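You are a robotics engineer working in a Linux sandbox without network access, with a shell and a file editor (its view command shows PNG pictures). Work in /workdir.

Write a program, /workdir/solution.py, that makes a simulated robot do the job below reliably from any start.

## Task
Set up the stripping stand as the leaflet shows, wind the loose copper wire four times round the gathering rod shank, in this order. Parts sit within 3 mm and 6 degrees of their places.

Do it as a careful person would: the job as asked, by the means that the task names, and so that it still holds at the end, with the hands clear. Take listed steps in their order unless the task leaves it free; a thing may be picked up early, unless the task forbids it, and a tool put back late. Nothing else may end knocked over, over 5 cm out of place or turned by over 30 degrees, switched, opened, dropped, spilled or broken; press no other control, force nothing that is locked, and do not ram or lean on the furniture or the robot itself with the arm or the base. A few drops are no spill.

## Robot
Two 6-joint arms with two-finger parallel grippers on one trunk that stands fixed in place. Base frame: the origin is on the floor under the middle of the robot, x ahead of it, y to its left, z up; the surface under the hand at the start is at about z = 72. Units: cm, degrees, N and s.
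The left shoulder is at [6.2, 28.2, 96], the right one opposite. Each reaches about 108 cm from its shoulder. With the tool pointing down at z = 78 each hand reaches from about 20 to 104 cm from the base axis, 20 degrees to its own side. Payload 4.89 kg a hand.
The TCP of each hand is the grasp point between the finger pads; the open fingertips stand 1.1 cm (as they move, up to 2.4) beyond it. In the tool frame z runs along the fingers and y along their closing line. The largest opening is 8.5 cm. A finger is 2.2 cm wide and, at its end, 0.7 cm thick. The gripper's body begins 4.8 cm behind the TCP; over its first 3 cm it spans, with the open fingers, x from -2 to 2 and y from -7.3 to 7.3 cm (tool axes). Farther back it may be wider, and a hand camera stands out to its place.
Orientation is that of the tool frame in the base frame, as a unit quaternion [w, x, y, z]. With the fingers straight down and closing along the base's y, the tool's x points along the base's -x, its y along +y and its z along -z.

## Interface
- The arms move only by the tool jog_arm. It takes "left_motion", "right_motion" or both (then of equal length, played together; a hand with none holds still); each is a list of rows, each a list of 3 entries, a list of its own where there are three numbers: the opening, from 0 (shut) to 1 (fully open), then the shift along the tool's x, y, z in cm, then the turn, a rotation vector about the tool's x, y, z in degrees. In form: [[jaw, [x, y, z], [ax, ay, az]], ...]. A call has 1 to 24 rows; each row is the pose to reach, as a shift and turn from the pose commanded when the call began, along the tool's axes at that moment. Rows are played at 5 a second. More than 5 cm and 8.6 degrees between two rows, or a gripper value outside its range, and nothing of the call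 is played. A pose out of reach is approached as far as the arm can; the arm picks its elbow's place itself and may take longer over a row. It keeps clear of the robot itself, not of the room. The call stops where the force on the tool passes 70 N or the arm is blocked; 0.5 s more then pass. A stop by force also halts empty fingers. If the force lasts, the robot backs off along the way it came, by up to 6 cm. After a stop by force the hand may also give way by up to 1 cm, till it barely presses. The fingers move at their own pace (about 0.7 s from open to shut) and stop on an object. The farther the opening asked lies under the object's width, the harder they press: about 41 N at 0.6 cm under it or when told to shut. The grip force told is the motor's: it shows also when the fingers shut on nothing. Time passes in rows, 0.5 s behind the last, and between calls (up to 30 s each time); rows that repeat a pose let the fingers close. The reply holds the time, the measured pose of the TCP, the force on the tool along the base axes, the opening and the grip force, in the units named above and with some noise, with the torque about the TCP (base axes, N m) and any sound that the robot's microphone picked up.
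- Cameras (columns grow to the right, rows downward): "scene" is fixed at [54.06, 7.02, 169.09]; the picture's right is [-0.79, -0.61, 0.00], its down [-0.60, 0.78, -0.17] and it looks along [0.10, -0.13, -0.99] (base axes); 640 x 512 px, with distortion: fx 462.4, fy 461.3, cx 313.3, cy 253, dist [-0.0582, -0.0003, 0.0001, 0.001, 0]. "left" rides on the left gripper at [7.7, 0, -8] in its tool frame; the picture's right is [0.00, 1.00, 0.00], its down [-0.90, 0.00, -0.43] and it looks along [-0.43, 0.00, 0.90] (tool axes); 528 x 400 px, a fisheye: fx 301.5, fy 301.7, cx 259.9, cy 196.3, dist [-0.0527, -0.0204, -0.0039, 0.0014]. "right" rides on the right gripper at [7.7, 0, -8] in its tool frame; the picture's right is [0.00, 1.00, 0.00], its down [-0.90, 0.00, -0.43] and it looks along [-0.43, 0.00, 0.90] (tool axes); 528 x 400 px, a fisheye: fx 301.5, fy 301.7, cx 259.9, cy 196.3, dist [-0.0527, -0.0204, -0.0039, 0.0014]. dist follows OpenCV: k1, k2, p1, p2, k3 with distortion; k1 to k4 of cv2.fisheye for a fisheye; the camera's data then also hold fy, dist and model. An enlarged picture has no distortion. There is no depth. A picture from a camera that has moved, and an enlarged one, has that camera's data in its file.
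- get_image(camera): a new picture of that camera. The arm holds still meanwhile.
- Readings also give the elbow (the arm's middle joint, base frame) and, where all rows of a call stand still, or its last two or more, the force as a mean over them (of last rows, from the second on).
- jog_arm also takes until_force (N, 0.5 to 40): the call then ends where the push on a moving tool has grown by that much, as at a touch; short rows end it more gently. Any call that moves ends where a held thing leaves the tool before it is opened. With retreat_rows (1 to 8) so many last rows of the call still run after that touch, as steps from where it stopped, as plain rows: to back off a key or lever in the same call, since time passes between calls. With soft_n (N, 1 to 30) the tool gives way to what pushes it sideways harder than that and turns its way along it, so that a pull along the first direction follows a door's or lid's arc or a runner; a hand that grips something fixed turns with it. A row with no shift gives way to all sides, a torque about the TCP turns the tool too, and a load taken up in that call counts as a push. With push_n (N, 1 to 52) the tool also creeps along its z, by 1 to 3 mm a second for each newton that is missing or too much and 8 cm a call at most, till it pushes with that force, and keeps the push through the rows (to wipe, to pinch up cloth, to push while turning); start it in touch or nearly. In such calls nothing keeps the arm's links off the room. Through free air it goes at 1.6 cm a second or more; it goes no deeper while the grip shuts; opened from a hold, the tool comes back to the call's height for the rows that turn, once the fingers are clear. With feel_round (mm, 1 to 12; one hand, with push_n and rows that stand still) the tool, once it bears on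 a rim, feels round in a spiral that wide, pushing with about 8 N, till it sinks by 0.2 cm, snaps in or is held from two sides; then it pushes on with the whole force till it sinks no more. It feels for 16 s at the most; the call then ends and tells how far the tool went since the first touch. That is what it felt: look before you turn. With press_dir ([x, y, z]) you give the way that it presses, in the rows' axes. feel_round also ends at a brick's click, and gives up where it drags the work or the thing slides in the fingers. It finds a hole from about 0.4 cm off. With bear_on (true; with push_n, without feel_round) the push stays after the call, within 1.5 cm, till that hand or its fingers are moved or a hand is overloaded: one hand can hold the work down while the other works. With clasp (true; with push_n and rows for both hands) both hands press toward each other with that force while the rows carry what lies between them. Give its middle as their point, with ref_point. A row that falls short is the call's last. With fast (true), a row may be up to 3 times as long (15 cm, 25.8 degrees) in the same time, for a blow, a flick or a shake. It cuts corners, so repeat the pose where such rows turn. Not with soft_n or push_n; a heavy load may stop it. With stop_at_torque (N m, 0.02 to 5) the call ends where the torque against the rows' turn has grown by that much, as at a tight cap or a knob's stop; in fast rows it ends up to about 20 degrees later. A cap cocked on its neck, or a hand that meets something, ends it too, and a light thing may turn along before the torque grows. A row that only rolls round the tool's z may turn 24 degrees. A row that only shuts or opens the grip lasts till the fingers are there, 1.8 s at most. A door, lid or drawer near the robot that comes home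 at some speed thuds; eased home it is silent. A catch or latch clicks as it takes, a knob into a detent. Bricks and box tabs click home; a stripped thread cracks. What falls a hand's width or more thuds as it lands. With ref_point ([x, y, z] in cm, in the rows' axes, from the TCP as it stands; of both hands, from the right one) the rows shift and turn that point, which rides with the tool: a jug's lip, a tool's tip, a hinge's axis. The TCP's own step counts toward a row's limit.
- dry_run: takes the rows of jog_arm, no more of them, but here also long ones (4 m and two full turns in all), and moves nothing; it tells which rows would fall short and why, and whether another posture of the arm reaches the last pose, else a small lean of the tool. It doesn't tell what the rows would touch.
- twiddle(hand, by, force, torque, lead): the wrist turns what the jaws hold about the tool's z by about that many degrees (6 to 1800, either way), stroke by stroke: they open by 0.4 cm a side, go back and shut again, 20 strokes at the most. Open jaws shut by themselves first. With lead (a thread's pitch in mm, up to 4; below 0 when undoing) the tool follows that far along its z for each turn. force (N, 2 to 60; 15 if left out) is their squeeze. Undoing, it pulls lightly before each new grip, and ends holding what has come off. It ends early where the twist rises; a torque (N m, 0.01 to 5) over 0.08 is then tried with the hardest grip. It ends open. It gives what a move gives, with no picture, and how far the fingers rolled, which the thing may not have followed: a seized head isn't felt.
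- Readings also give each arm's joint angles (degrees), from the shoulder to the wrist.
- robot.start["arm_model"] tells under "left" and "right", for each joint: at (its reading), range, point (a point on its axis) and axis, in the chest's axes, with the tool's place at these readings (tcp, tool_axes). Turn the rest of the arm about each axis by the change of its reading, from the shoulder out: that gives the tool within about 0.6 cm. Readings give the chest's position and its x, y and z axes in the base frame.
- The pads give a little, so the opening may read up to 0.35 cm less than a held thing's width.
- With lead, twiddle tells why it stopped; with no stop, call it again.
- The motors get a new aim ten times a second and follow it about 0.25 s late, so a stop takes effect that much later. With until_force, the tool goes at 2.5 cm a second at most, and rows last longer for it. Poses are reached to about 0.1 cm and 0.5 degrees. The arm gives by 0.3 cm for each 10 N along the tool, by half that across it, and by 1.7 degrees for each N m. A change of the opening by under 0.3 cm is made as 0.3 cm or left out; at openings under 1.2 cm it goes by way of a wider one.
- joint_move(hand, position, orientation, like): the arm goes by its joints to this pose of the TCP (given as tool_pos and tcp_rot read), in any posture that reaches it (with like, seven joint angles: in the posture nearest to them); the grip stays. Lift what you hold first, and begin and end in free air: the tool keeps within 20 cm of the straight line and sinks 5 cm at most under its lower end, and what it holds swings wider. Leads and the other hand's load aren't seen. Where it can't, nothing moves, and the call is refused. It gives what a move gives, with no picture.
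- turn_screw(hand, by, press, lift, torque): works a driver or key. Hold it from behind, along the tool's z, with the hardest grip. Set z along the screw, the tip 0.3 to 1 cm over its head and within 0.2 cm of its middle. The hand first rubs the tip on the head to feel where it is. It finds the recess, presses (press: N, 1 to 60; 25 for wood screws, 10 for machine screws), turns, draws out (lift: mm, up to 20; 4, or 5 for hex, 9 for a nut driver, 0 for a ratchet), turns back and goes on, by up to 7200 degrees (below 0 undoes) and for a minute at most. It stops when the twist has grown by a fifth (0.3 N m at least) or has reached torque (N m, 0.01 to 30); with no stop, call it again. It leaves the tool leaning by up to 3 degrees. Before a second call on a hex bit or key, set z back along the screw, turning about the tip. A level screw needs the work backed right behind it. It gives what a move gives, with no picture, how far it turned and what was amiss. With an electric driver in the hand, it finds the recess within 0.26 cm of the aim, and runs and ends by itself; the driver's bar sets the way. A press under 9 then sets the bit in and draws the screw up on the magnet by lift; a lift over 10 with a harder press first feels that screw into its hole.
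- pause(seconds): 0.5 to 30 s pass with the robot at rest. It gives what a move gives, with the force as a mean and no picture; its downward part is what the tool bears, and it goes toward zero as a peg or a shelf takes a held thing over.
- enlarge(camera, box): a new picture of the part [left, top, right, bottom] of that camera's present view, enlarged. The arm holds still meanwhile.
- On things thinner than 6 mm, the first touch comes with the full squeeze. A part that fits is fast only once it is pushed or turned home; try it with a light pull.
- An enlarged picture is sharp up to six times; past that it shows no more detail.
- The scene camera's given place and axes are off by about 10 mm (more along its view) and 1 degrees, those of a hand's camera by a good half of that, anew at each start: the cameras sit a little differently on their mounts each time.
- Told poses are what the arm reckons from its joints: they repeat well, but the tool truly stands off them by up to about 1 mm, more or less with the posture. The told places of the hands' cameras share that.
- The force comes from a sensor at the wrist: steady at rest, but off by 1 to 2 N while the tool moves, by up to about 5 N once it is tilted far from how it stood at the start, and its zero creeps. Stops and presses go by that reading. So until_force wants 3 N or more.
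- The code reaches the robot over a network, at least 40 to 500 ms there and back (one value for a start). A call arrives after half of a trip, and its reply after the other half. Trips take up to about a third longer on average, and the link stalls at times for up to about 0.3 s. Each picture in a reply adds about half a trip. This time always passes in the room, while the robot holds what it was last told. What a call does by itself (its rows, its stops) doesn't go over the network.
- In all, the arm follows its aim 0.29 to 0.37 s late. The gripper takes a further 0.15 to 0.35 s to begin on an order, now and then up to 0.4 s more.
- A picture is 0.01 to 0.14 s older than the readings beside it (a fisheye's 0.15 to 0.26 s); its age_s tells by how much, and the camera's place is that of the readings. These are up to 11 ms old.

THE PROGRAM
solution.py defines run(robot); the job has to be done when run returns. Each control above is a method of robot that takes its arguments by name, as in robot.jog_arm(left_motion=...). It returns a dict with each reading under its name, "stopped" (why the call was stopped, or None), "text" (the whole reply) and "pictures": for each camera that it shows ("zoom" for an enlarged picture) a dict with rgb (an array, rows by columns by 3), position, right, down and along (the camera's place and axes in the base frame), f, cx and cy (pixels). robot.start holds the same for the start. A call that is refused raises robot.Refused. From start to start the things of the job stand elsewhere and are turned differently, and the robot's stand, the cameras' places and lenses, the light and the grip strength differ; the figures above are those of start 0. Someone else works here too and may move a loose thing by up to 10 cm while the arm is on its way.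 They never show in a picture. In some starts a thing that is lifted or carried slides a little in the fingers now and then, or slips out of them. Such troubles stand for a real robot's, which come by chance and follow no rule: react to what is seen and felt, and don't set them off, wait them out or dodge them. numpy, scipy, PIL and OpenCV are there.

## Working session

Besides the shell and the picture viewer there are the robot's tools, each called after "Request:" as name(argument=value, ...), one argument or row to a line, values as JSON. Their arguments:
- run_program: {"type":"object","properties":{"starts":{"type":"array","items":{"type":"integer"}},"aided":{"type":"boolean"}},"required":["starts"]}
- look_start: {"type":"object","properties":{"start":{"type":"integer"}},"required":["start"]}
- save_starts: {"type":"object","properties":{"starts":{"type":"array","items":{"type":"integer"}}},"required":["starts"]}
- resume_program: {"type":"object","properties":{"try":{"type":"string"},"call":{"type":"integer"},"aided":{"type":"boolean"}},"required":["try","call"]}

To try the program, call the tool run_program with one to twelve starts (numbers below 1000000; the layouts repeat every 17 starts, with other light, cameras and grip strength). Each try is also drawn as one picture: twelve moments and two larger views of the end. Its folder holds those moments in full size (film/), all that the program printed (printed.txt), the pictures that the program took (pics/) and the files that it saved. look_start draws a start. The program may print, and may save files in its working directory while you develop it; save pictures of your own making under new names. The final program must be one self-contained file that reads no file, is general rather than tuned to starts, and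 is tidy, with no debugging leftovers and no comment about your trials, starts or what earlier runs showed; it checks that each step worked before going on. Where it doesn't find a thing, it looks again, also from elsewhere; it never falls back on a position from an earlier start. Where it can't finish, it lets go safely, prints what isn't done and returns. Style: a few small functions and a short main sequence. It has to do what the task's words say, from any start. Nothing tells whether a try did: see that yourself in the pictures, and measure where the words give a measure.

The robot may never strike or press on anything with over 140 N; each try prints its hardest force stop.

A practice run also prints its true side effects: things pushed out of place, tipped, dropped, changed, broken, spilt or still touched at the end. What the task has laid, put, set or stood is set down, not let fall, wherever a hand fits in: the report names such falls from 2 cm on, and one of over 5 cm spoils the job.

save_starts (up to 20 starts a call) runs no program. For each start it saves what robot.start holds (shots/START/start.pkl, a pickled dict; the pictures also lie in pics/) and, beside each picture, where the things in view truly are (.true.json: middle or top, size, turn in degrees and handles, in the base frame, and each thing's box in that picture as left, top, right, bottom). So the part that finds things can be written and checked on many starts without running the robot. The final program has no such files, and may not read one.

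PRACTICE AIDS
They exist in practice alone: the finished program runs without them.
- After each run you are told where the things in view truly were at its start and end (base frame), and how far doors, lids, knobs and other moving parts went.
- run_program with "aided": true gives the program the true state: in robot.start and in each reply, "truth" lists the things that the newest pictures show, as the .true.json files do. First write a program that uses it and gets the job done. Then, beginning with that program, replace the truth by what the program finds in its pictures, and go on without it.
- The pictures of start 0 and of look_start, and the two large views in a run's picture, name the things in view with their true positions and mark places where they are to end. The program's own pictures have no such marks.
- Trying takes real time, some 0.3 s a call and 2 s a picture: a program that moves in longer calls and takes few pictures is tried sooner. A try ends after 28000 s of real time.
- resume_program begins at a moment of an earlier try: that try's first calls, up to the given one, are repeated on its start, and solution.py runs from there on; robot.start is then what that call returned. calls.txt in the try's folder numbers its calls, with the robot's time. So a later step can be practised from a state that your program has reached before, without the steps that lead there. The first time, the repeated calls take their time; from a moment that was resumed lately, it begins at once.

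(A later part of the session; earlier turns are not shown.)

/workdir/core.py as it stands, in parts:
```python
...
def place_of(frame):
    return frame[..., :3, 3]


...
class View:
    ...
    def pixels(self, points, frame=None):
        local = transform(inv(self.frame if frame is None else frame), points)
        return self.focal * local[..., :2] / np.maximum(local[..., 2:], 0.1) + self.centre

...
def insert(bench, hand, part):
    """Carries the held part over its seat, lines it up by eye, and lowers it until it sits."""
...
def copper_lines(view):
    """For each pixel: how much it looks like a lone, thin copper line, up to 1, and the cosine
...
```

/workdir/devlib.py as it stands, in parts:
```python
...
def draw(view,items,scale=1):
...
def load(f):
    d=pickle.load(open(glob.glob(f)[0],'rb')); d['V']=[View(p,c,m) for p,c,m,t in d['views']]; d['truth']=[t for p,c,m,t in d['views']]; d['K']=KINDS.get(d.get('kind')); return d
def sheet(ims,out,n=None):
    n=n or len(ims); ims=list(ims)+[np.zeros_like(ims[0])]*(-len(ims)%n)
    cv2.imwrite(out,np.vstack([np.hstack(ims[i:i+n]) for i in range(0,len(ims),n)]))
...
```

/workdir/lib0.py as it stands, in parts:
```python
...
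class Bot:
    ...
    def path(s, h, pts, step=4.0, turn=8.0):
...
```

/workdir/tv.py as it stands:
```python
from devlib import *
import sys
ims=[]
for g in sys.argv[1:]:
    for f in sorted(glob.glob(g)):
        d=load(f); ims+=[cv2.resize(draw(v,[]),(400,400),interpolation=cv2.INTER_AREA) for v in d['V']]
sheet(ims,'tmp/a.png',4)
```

View /workdir/tmp/a.png

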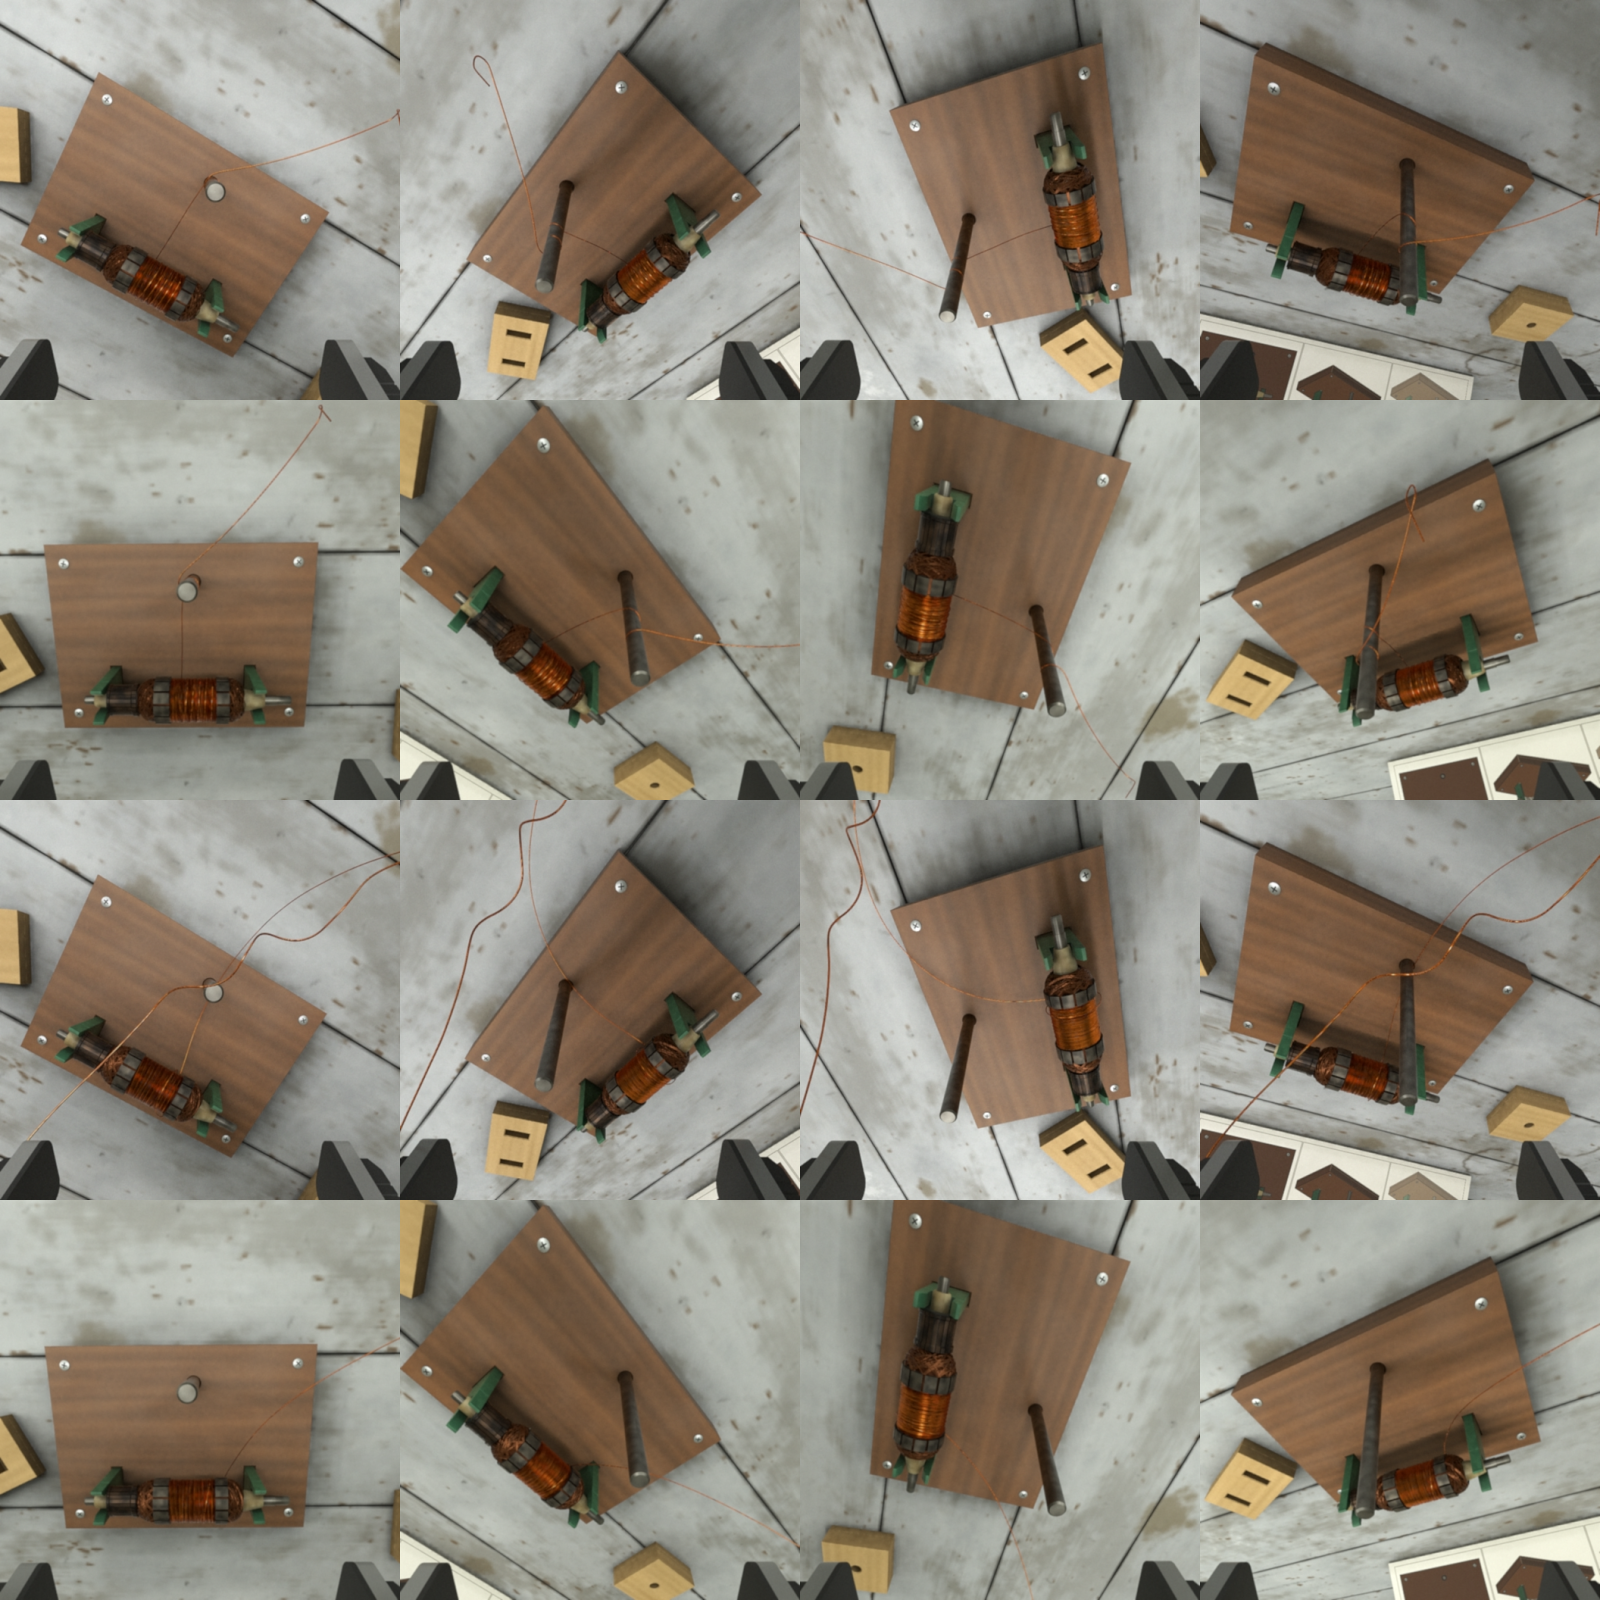

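```bash
cd /workdir && ls runs/031_start49/*held.pkl runs/031_start49/*wire.pkl runs/031_start40/*held.pkl runs/031_start40/*wire.pkl runs/031_start34/*held.pkl runs/031_start34/*wire.pkl | tr '\n' ' '; python3 - <<'P'
from devlib import *
ims=[]
for f in sorted(glob.glob('runs/031_start49/f*held.pkl')+glob.glob('runs/031_start49/f*wire.pkl')):
    d=load(f); V=d['V'] if len(d['V'])==1 else [d['V'][i] for i in (1,4,5)]
    for v in V:
        im=cv2.resize(draw(v,[]),(400,400),interpolation=cv2.INTER_AREA); cv2.putText(im,f[-13:-4],(5,20),0,.6,(0,255,255),2); ims.append(im)
sheet(ims,'tmp/a.png',4)
P
```

```text
runs/031_start34/f039_wire.pkl runs/031_start34/f040_held.pkl runs/031_start40/f025_wire.pkl runs/031_start40/f026_held.pkl runs/031_start40/f027_held.pkl runs/031_start40/f028_held.pkl runs/031_start40/f029_held.pkl runs/031_start40/f033_wire.pkl runs/031_start40/f035_wire.pkl runs/031_start49/f027_wire.pkl runs/031_start49/f028_held.pkl runs/031_start49/f030_wire.pkl runs/031_start49/f031_held.pkl runs/031_start49/f034_wire.pkl runs/031_start49/f035_held.pkl runs/031_start49/f036_held.pkl 
```

View /workdir/tmp/a.png

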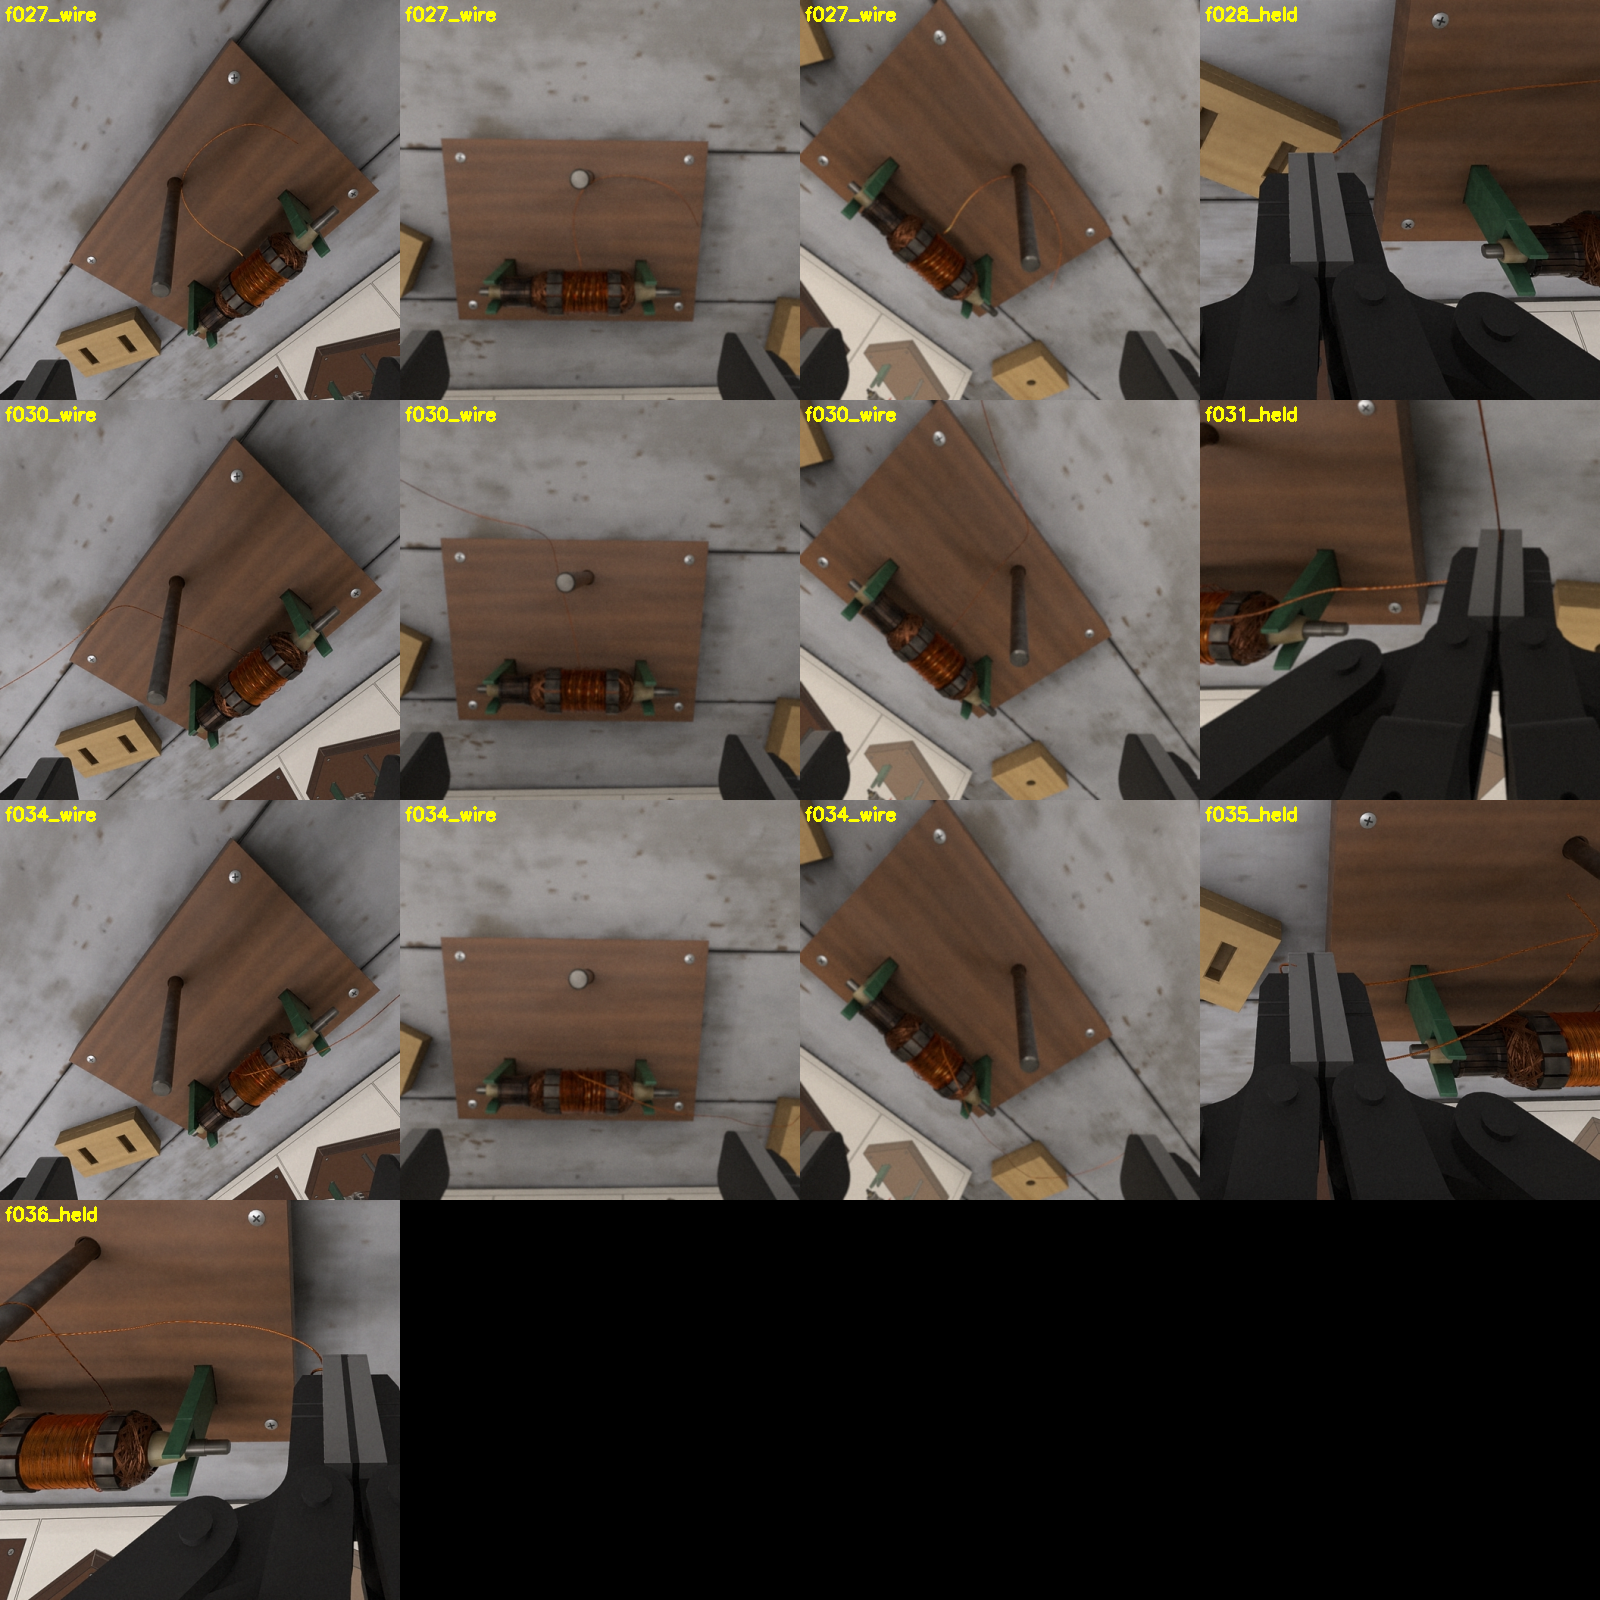

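```bash
cd /workdir && cat > tx.py <<'P'
from devlib import *
import sys
ims=[]
for r in sys.argv[1:]:
  for f in sorted(glob.glob(r+'/f*held.pkl')+glob.glob(r+'/f*wire.pkl')):
    d=load(f); V=d['V'] if len(d['V'])==1 else [d['V'][i] for i in (1,4,5)]
    for v in V:
        im=cv2.resize(draw(v,[]),(400,400),interpolation=cv2.INTER_AREA); cv2.putText(im,f[-16:-4],(5,20),0,.6,(0,255,255),2); ims.append(im)
sheet(ims[:16],'tmp/a.png',4)
P
mkdir -p tmp/x40 && cp runs/031_start40/f02[5-9]*.pkl runs/031_start40/f033* tmp/x40/ && python3 tx.py tmp/x40 runs/031_start34; sed -n '/===== wind/,$p' runs/031_start40/log.txt | grep -v "seen\|plan" | cut -c1-170 | head -9;  sed -n '/seat armature/,$p' runs/031_start34/log.txt | cut -c1-190
```

```text
[123|286] ===== wind
[143|329] * trace25 len 15.5 sweep -30..38 tip [ 7.8  6.2 -0.5]
[145|345]   feel right short 0.05 [0.4, 0.3, 0.6] 2.05
[146|346]   pinch right 4.75 from tip, yaw 43 lean [-0.  0.  0.]
[151|359]   held True 160 [ -0.  -17.3   4.8] [-0. -0.  0.] [-0.1, 1.7, -0.5]
[154|367]   held True 320 [ 0.1 15.6  4.8] [-0. -0.  0.] [0.2, -0.2, -0.5]
[157|374]   held True 500 [ -0.1 -13.8   4.8] [-0. -0.  0.] [-0.4, 1.0, -0.8]
[160|381]   held False 680 [-0.  12.2  4.9] [ 0. -0.  0.] [0.4, -0.4, -0.3]
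[195|457]   fit30 armature [0.7] moved [ 0.03  0.05 -0.04] [0.7 0.1 0.2] err [0.01 0.07 0.05] true yaw -90.0 tilt 119
[97|245] ===== seat armature
[102|258] search20 armature 0.76 [70.29 22.67 73.85] z [ 0.45 -0.89 -0.01] err [-0.01  0.07  0.05] true yaw -63.0 tilt 0
[102|258] plan left w 3.6 pick yaw -63 lean [ 1. -1.  0.] place yaw -90 lean [-0. -0.  0.] 0.0s
[104|265]   fit21 armature [0.74] moved [-0.03  0.02  0.02] [-0.  -0.3  0.1] err [-0.04  0.09  0.07] true yaw -63.0 tilt 0
[106|271]   feel left short 0.07 [0.0, 0.1, 0.4] 5.59
[113|284]   fit22 armature [0.34 0.13] moved [ 0.02 -0.14  0.47] [ 1.9 -0.   0. ] err [ 0.06 -1.57  2.99] true yaw -104.0 tilt 88
[113|284]   fit23 armature [0.42 0.24] moved [-0.04 -0.32  1.15] [10.8 -0.1  0.1] err [ 0.01 -1.76  3.67] true yaw -104.0 tilt 88
[126|316] search24 armature 0.41 [76.78 -2.57 79.33] z [-0.31 -0.95  0.06] err [-0.62 -0.67 -1.37] true yaw -87.0 tilt 57
[131|333] search25 armature 0.40 [77.37 -2.3  79.67] z [-0.11 -0.99 -0.03] err [-0.03 -0.4  -1.03] true yaw -87.0 tilt 57
[131|333] plan right w 3.6 pick yaw 84 lean [ 1. -0.  0.] place yaw 90 lean [-0. -0.  0.] 0.0s
[134|344]   fit26 armature [0.28] moved [-0.1   0.24  0.11] [1.1 0.7 1.4] err [-0.12 -0.16 -0.92] true yaw -87.0 tilt 57
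[146|369] search27 armature 0.42 [77.64 -3.08 79.47] z [-0.22 -0.97  0.  ] err [ 0.24 -1.18 -1.23] true yaw -87.0 tilt 57
[151|386] search28 armature 0.42 [77.36 -2.42 79.42] z [-0.14 -0.99 -0.07] err [-0.04 -0.52 -1.28] true yaw -87.0 tilt 57
[151|386] plan right w 3.6 pick yaw 82 lean [ 4.  1. -0.] place yaw 90 lean [-0. -0.  0.] 0.0s
[154|397]   fit29 armature [0.34] moved [-0.15 -0.12 -0.03] [ 0.8 -1.2  0. ] err [-0.19 -0.64 -1.31] true yaw -87.0 tilt 57
[156|403]   feel right short 0.10 [0.4, 0.7, 1.3] 5.59
[162|413]   fit30 armature [0.29 0.35] moved [ 0.07  0.25 -0.41] [ 2.9  0.  -0. ] err [ 0.13 -0.37 -1.52] true yaw -85.0 tilt 57
[162|413]   fit31 armature [0.45 0.34] moved [-0.21  0.07  0.97] [21.4  0.  -0. ] err [-0.15 -0.55 -0.14] true yaw -85.0 tilt 57
[165|416]   fit32 armature [0.44 0.34] moved [-0.02 -0.    0.48] [1.7 0.  0. ] err [-0.15 -0.58  0.54] true yaw -86.0 tilt 47
[165|416]   fit33 armature [0.43 0.34] moved [-0.    0.02  0.51] [1.6 0.  0. ] err [-0.14 -0.55  0.57] true yaw -86.0 tilt 47
[167|421]   feel right short 2.99 [-0.9, -0.1, -3.0] 3.61
[170|422]   fit34 armature [0.43 0.34] moved [ 0.25  0.41 -0.37] [-1.5 -0.  -0. ] err [-0.03 -0.29  0.59] true yaw -89.0 tilt 48
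[170|422]   fit35 armature [0.52 0.4 ] moved [ 0.18  0.78 -0.98] [7.8 0.  0. ] err [-0.1   0.08 -0.02] true yaw -89.0 tilt 48
[173|425]   fit36 armature [0.66 0.4 ] moved [ 0.09 -0.14  0.03] [-1.7  0.   0. ] err [ 0.02 -0.1   0.01] true yaw -89.0 tilt 48
[173|425]   fit37 armature [0.65 0.41] moved [ 0.05 -0.13  0.02] [-2.1  0.   0. ] err [-0.01 -0.09 -0.  ] true yaw -89.0 tilt 48
[175|431]   feel right short 1.59 [-1.2, 0.8, -3.2] 3.61
[183|451]   fit38 armature [0.7  0.68] moved [-0.04  0.19  0.2 ] [-0.2  0.1 -0.4] err [-0.04  0.1   0.11] true yaw -90.0 tilt 40
[183|451] ===== wind
[203|498] * seen [[0.09, -0.04], [0.07, -0.1], [-0.01, 0.05], [-0.03, 0.19]] true [[-0.01, -0.06], [0.01, -0.16], [-0.0, -0.03], [-0.0, 0.09]]
[203|498] * trace39 len 17.5 sweep 30..16 tip [11.4  3.2  8.1]
[206|518]   feel left short 0.04 [0.2, 1.2, 0.4] 1.96
[207|520]   pinch left 1.25 from tip, yaw -77 lean [-0.  0.  0.]
[212|535]   held False 145 [  0.  -17.3   4.8] [ 0. -0.  0.] [-0.6, 1.5, 0.4]
[243|607] * seen [[0.09, -0.06], [0.05, -0.14], [0.29, -0.25], [0.0, 0.01]] true [[-0.01, -0.06], [0.01, -0.16], [0.3, -0.33], [-0.0, -0.01]]
[243|607] plan right w 1.0 pick yaw 16 lean [ 2.  2. -0.] place yaw 15 lean [-0. -0.  0.] 0.0s
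[245|613]   fit41 rod [0.51] moved [0.22 0.03 0.02] [ 0.7 -2.1  1.6] err [ 0.21  0.11 -0.23] true yaw -122.0 tilt 3
[247|619]   feel right short 0.06 [0.4, 0.8, -0.1] 2.05
[250|625]   feel right short 0.22 [-0.6, 0.8, 3.6] 0.99
[272|677] * seen [[0.11, -0.05], [0.04, -0.15], [0.29, -0.25], [0.01, -0.0]] true [[-0.01, -0.06], [0.01, -0.16], [-0.0, -0.03], [-0.0, -0.01]]
[282|700] search42 rod 0.68 [68.73 -4.   80.55] z [-0. -0.  1.] err [-0.07  0.    0.05] true yaw -124.0 tilt 0
[302|750] * seen [[0.12, -0.06], [0.06, -0.15], [-0.07, -0.02], [-0.01, 0.02]] true [[-0.01, -0.06], [0.01, -0.16], [-0.0, -0.03], [-0.0, -0.01]]
[313|784] end real 788s pictures 106
```

View /workdir/tmp/a.png

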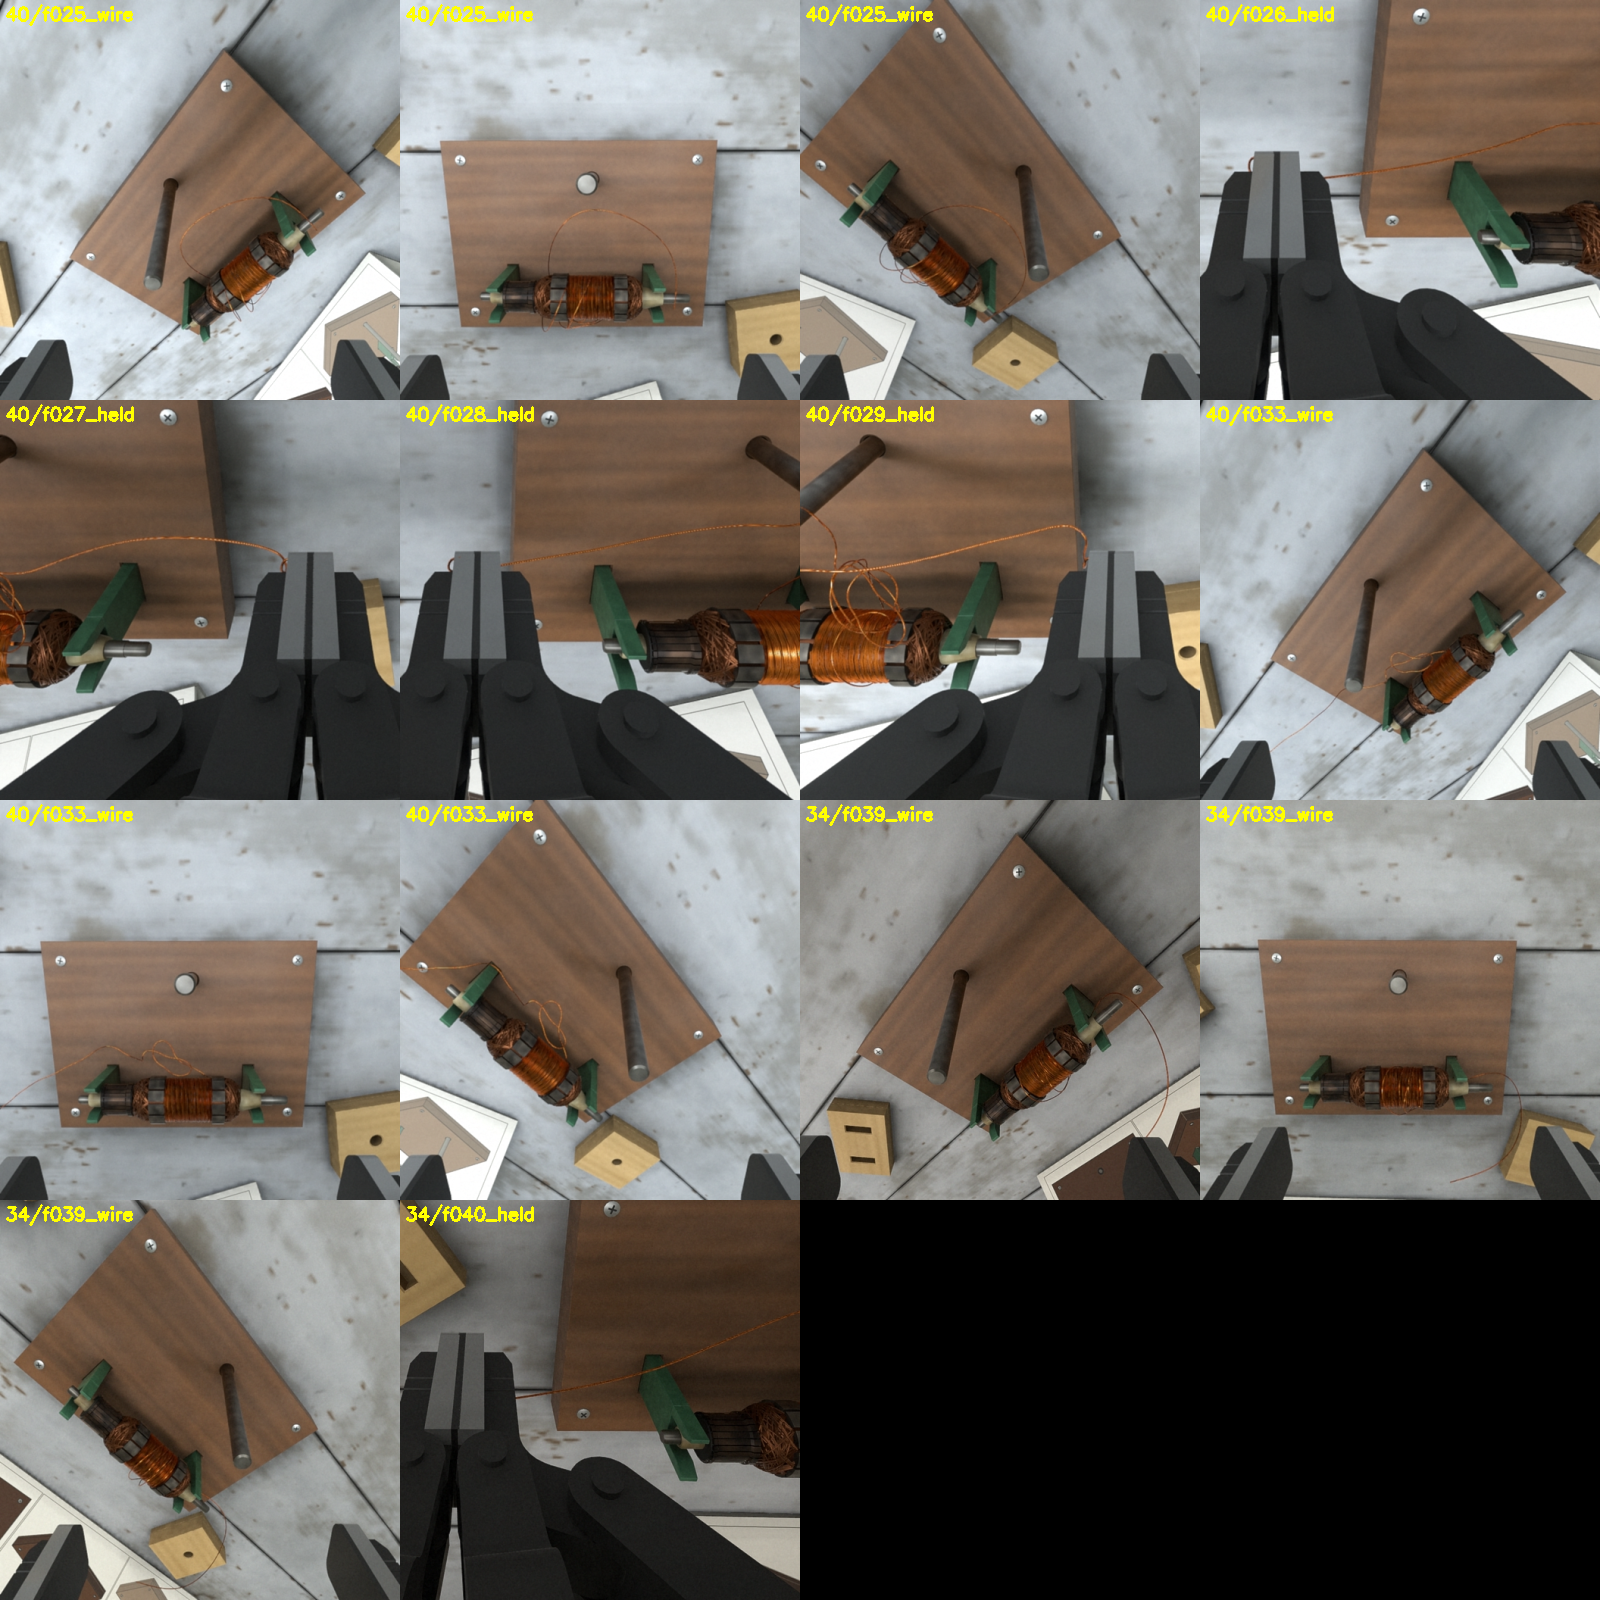

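```bash
cd /workdir
python3 tv.py 'runs/031_start47/*coil.pkl' 'runs/031_start46/*coil.pkl' 'runs/031_start35/*coil.pkl'
```

```text
(no output)
```

View /workdir/tmp/a.png

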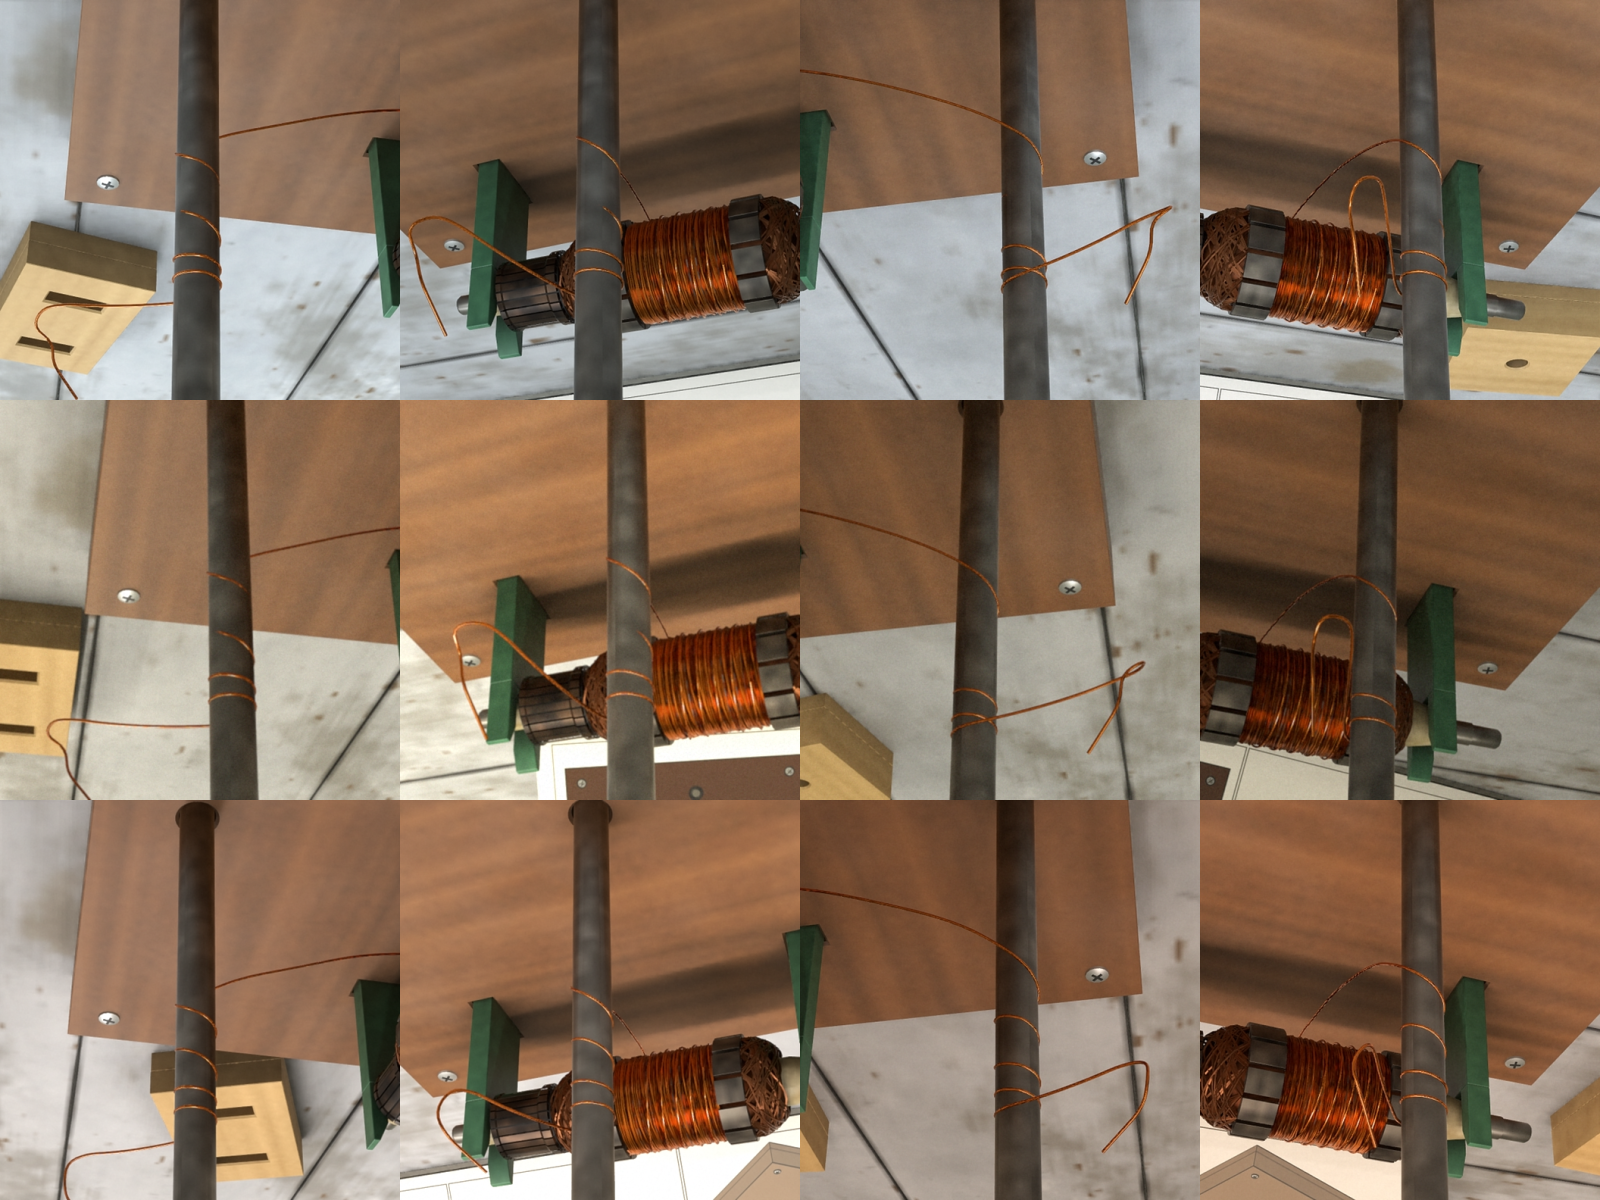

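```bash
cd /workdir && python3 - <<'P'
from devlib import *
d=load('runs/030_start28/f001_coil.pkl'); print(len(d['V']))
ims=[draw(v,[]) for v in d['V']]
sheet(ims[-6:],'tmp/a.png',3)
P
cat runs/030_start28/solution.py | tail -22 | cut -c1-200
```

```text
12
def restore(robot, state):
    bench = _restore(robot, state); bench.sweep = state.get('sweep', 0.0); return bench
STATES = pickle.loads(b'\x80\x04\x95\x06j\x00\x00\x00\x00\x00\x00]\x94(G@u\x00\x00\x00\x00\x00\x00}\x94(\x8c\x05board\x94\x8c\x16numpy._core.multiarray\x94\x8c\x0c_reconstruct\x94\x93\x94\x8c\x05numpy
def here(robot):
    bench = restore(robot, STATES[0][1]); t = robot.start['time_s']
    s = min(STATES, key=lambda s: abs(s[0] + 1 - t)); print(s[2], s[0], t)
    return restore(robot, s[1])
def _run(robot):
    bench = restore(robot, [s for s in STATES if '28/state_128' in s[2]][0][1]); LOG['loud'] = True
    hand, eye = bench.hands; arm = place_of(bench.parts[3].seat)
    hand.jaw = 0
    eye.travel(eye.vantage(arm - 2 * X, -110, 35, 24, bench.boxes() + hand_boxes(hand.pose, 2)), bench.boxes(), jaw=8.5)
    sweeps, frames = spiral(bench, hand, 55., 1200)
    V = [eye.look(arm - X, 4.5)]
    hand.move(hand.within_reach(raised(hand.pose, frames[0][2, 3] - hand.pose[2, 3])), step=1.5)
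    for s, f in zip(sweeps, frames):
        if s > 200: break
        hand.move(f, step=2.2)
        V.append(eye.look(arm - X, 4.5))
        w = [x for x in V[-1].truth if 'armature' in x['name']]
        say(s, (place_of(hand.pose @ pose(2.4 * Z)) - place_of(bench.parts[2].seat)).round(1), hand.readings['left_wrist_force'], hand.opening, w and (w[0]['centre'], w[0]['tilt']))
    dump('coil', V)
```

View /workdir/tmp/a.png

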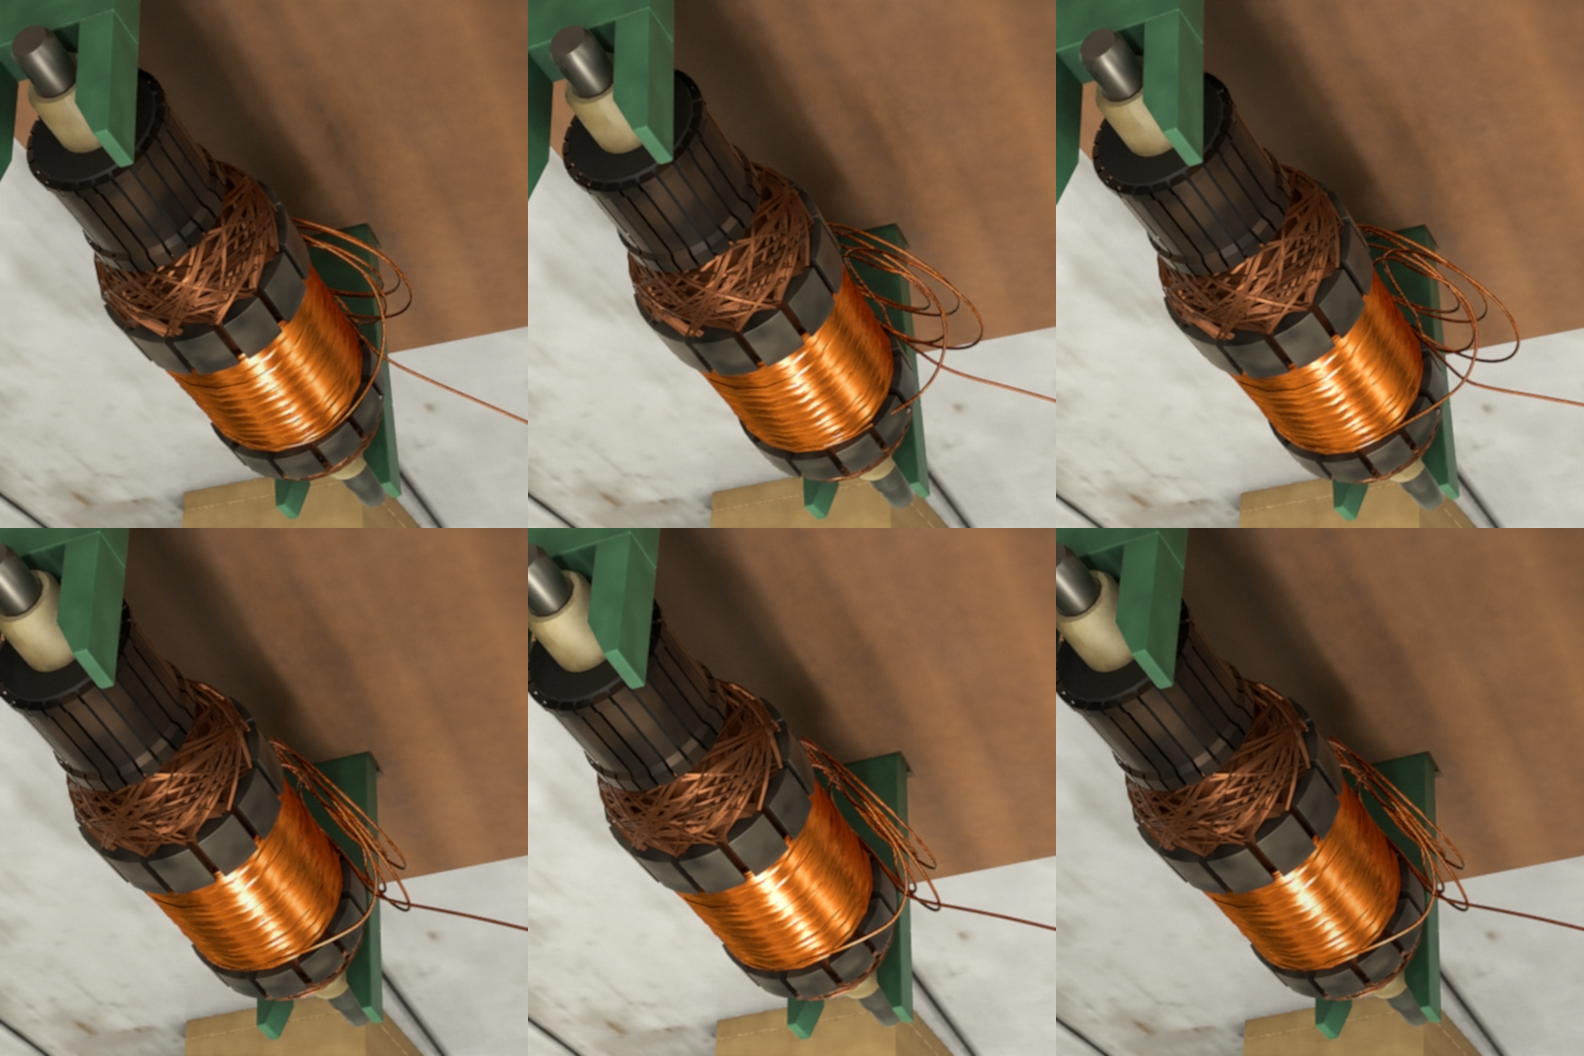

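```bash
cd /workdir && cat > tmp/hh.py <<'P'
import sys; sys.path.insert(0,'.')
from devlib import *
def score(view, tip):
    strength, level, _ = copper_lines(view).transpose(2, 0, 1)
    marks = cv2.dilate(np.uint8((strength > 0.2) & (level > -0.3*np.abs(level).max()*0)), np.ones((7, 7)))
    _, labels, stats, _ = cv2.connectedComponentsWithStats(marks)
    scale = view.focal / norm(tip - place_of(view.frame))
    near = cv2.circle(np.zeros_like(marks), view.pixels(tip[None])[0].astype(int), int(2.2 * scale), 1, -1)
    return stats[labels[near & marks > 0], cv2.CC_STAT_WIDTH].max(initial=0) / scale, marks, near
ims=[]
for f in sorted(glob.glob('runs/*/f*held.pkl')):
    d=load(f); v=d['V'][0]; s,m,n=score(v,d['tip'])
    print(f[5:16],f[-13:-9],f'{s:.1f}',end=' | ')
    if s<3.0:
        im=draw(v,[]); im[m>0]=im[m>0]//2+(0,127,0); im[n>0]=im[n>0]//4*3+(60,0,0); cv2.putText(im,f'{f[5:16]} {s:.1f}',(5,20),0,.7,(0,255,255),2); ims.append(cv2.resize(im,(400,400)))
sheet(ims[:12],'tmp/a.png',4)
P
OMP_NUM_THREADS=1 python3 tmp/hh.py
```

```text
027_start17 f001 9.9 | 027_start17 f002 9.3 | 027_start17 f003 10.3 | 027_start17 f004 8.5 | 027_start17 f005 8.3 | 027_start17 f006 6.0 | 027_start17 f007 4.7 | 027_start17 f008 0.8 | 029_start28 f002 6.1 | 031_start34 f040 8.5 | 031_start35 f026 9.0 | 031_start35 f027 9.8 | 031_start35 f028 9.2 | 031_start35 f029 9.8 | 031_start35 f030 8.0 | 031_start35 f034 6.9 | 031_start35 f035 5.9 | 031_start35 f040 4.3 | 031_start40 f026 7.9 | 031_start40 f027 8.2 | 031_start40 f028 8.5 | 031_start40 f029 8.2 | 031_start42 f028 9.1 | 031_start42 f029 8.8 | 031_start42 f030 9.9 | 031_start42 f031 6.1 | 031_start42 f034 7.9 | 031_start46 f048 11.3 | 031_start46 f049 8.9 | 031_start46 f050 11.1 | 031_start46 f051 8.9 | 031_start46 f052 8.4 | 031_start46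 f055 6.0 | 031_start46 f058 5.1 | 031_start47 f026 9.7 | 031_start47 f027 10.4 | 031_start47 f028 10.2 | 031_start47 f029 10.0 | 031_start47 f030 9.1 | 031_start47 f033 7.2 | 031_start47 f034 4.9 | 031_start49 f028 11.1 | 031_start49 f031 7.6 | 031_start49 f035 7.0 | 031_start49 f036 9.2 | 
```

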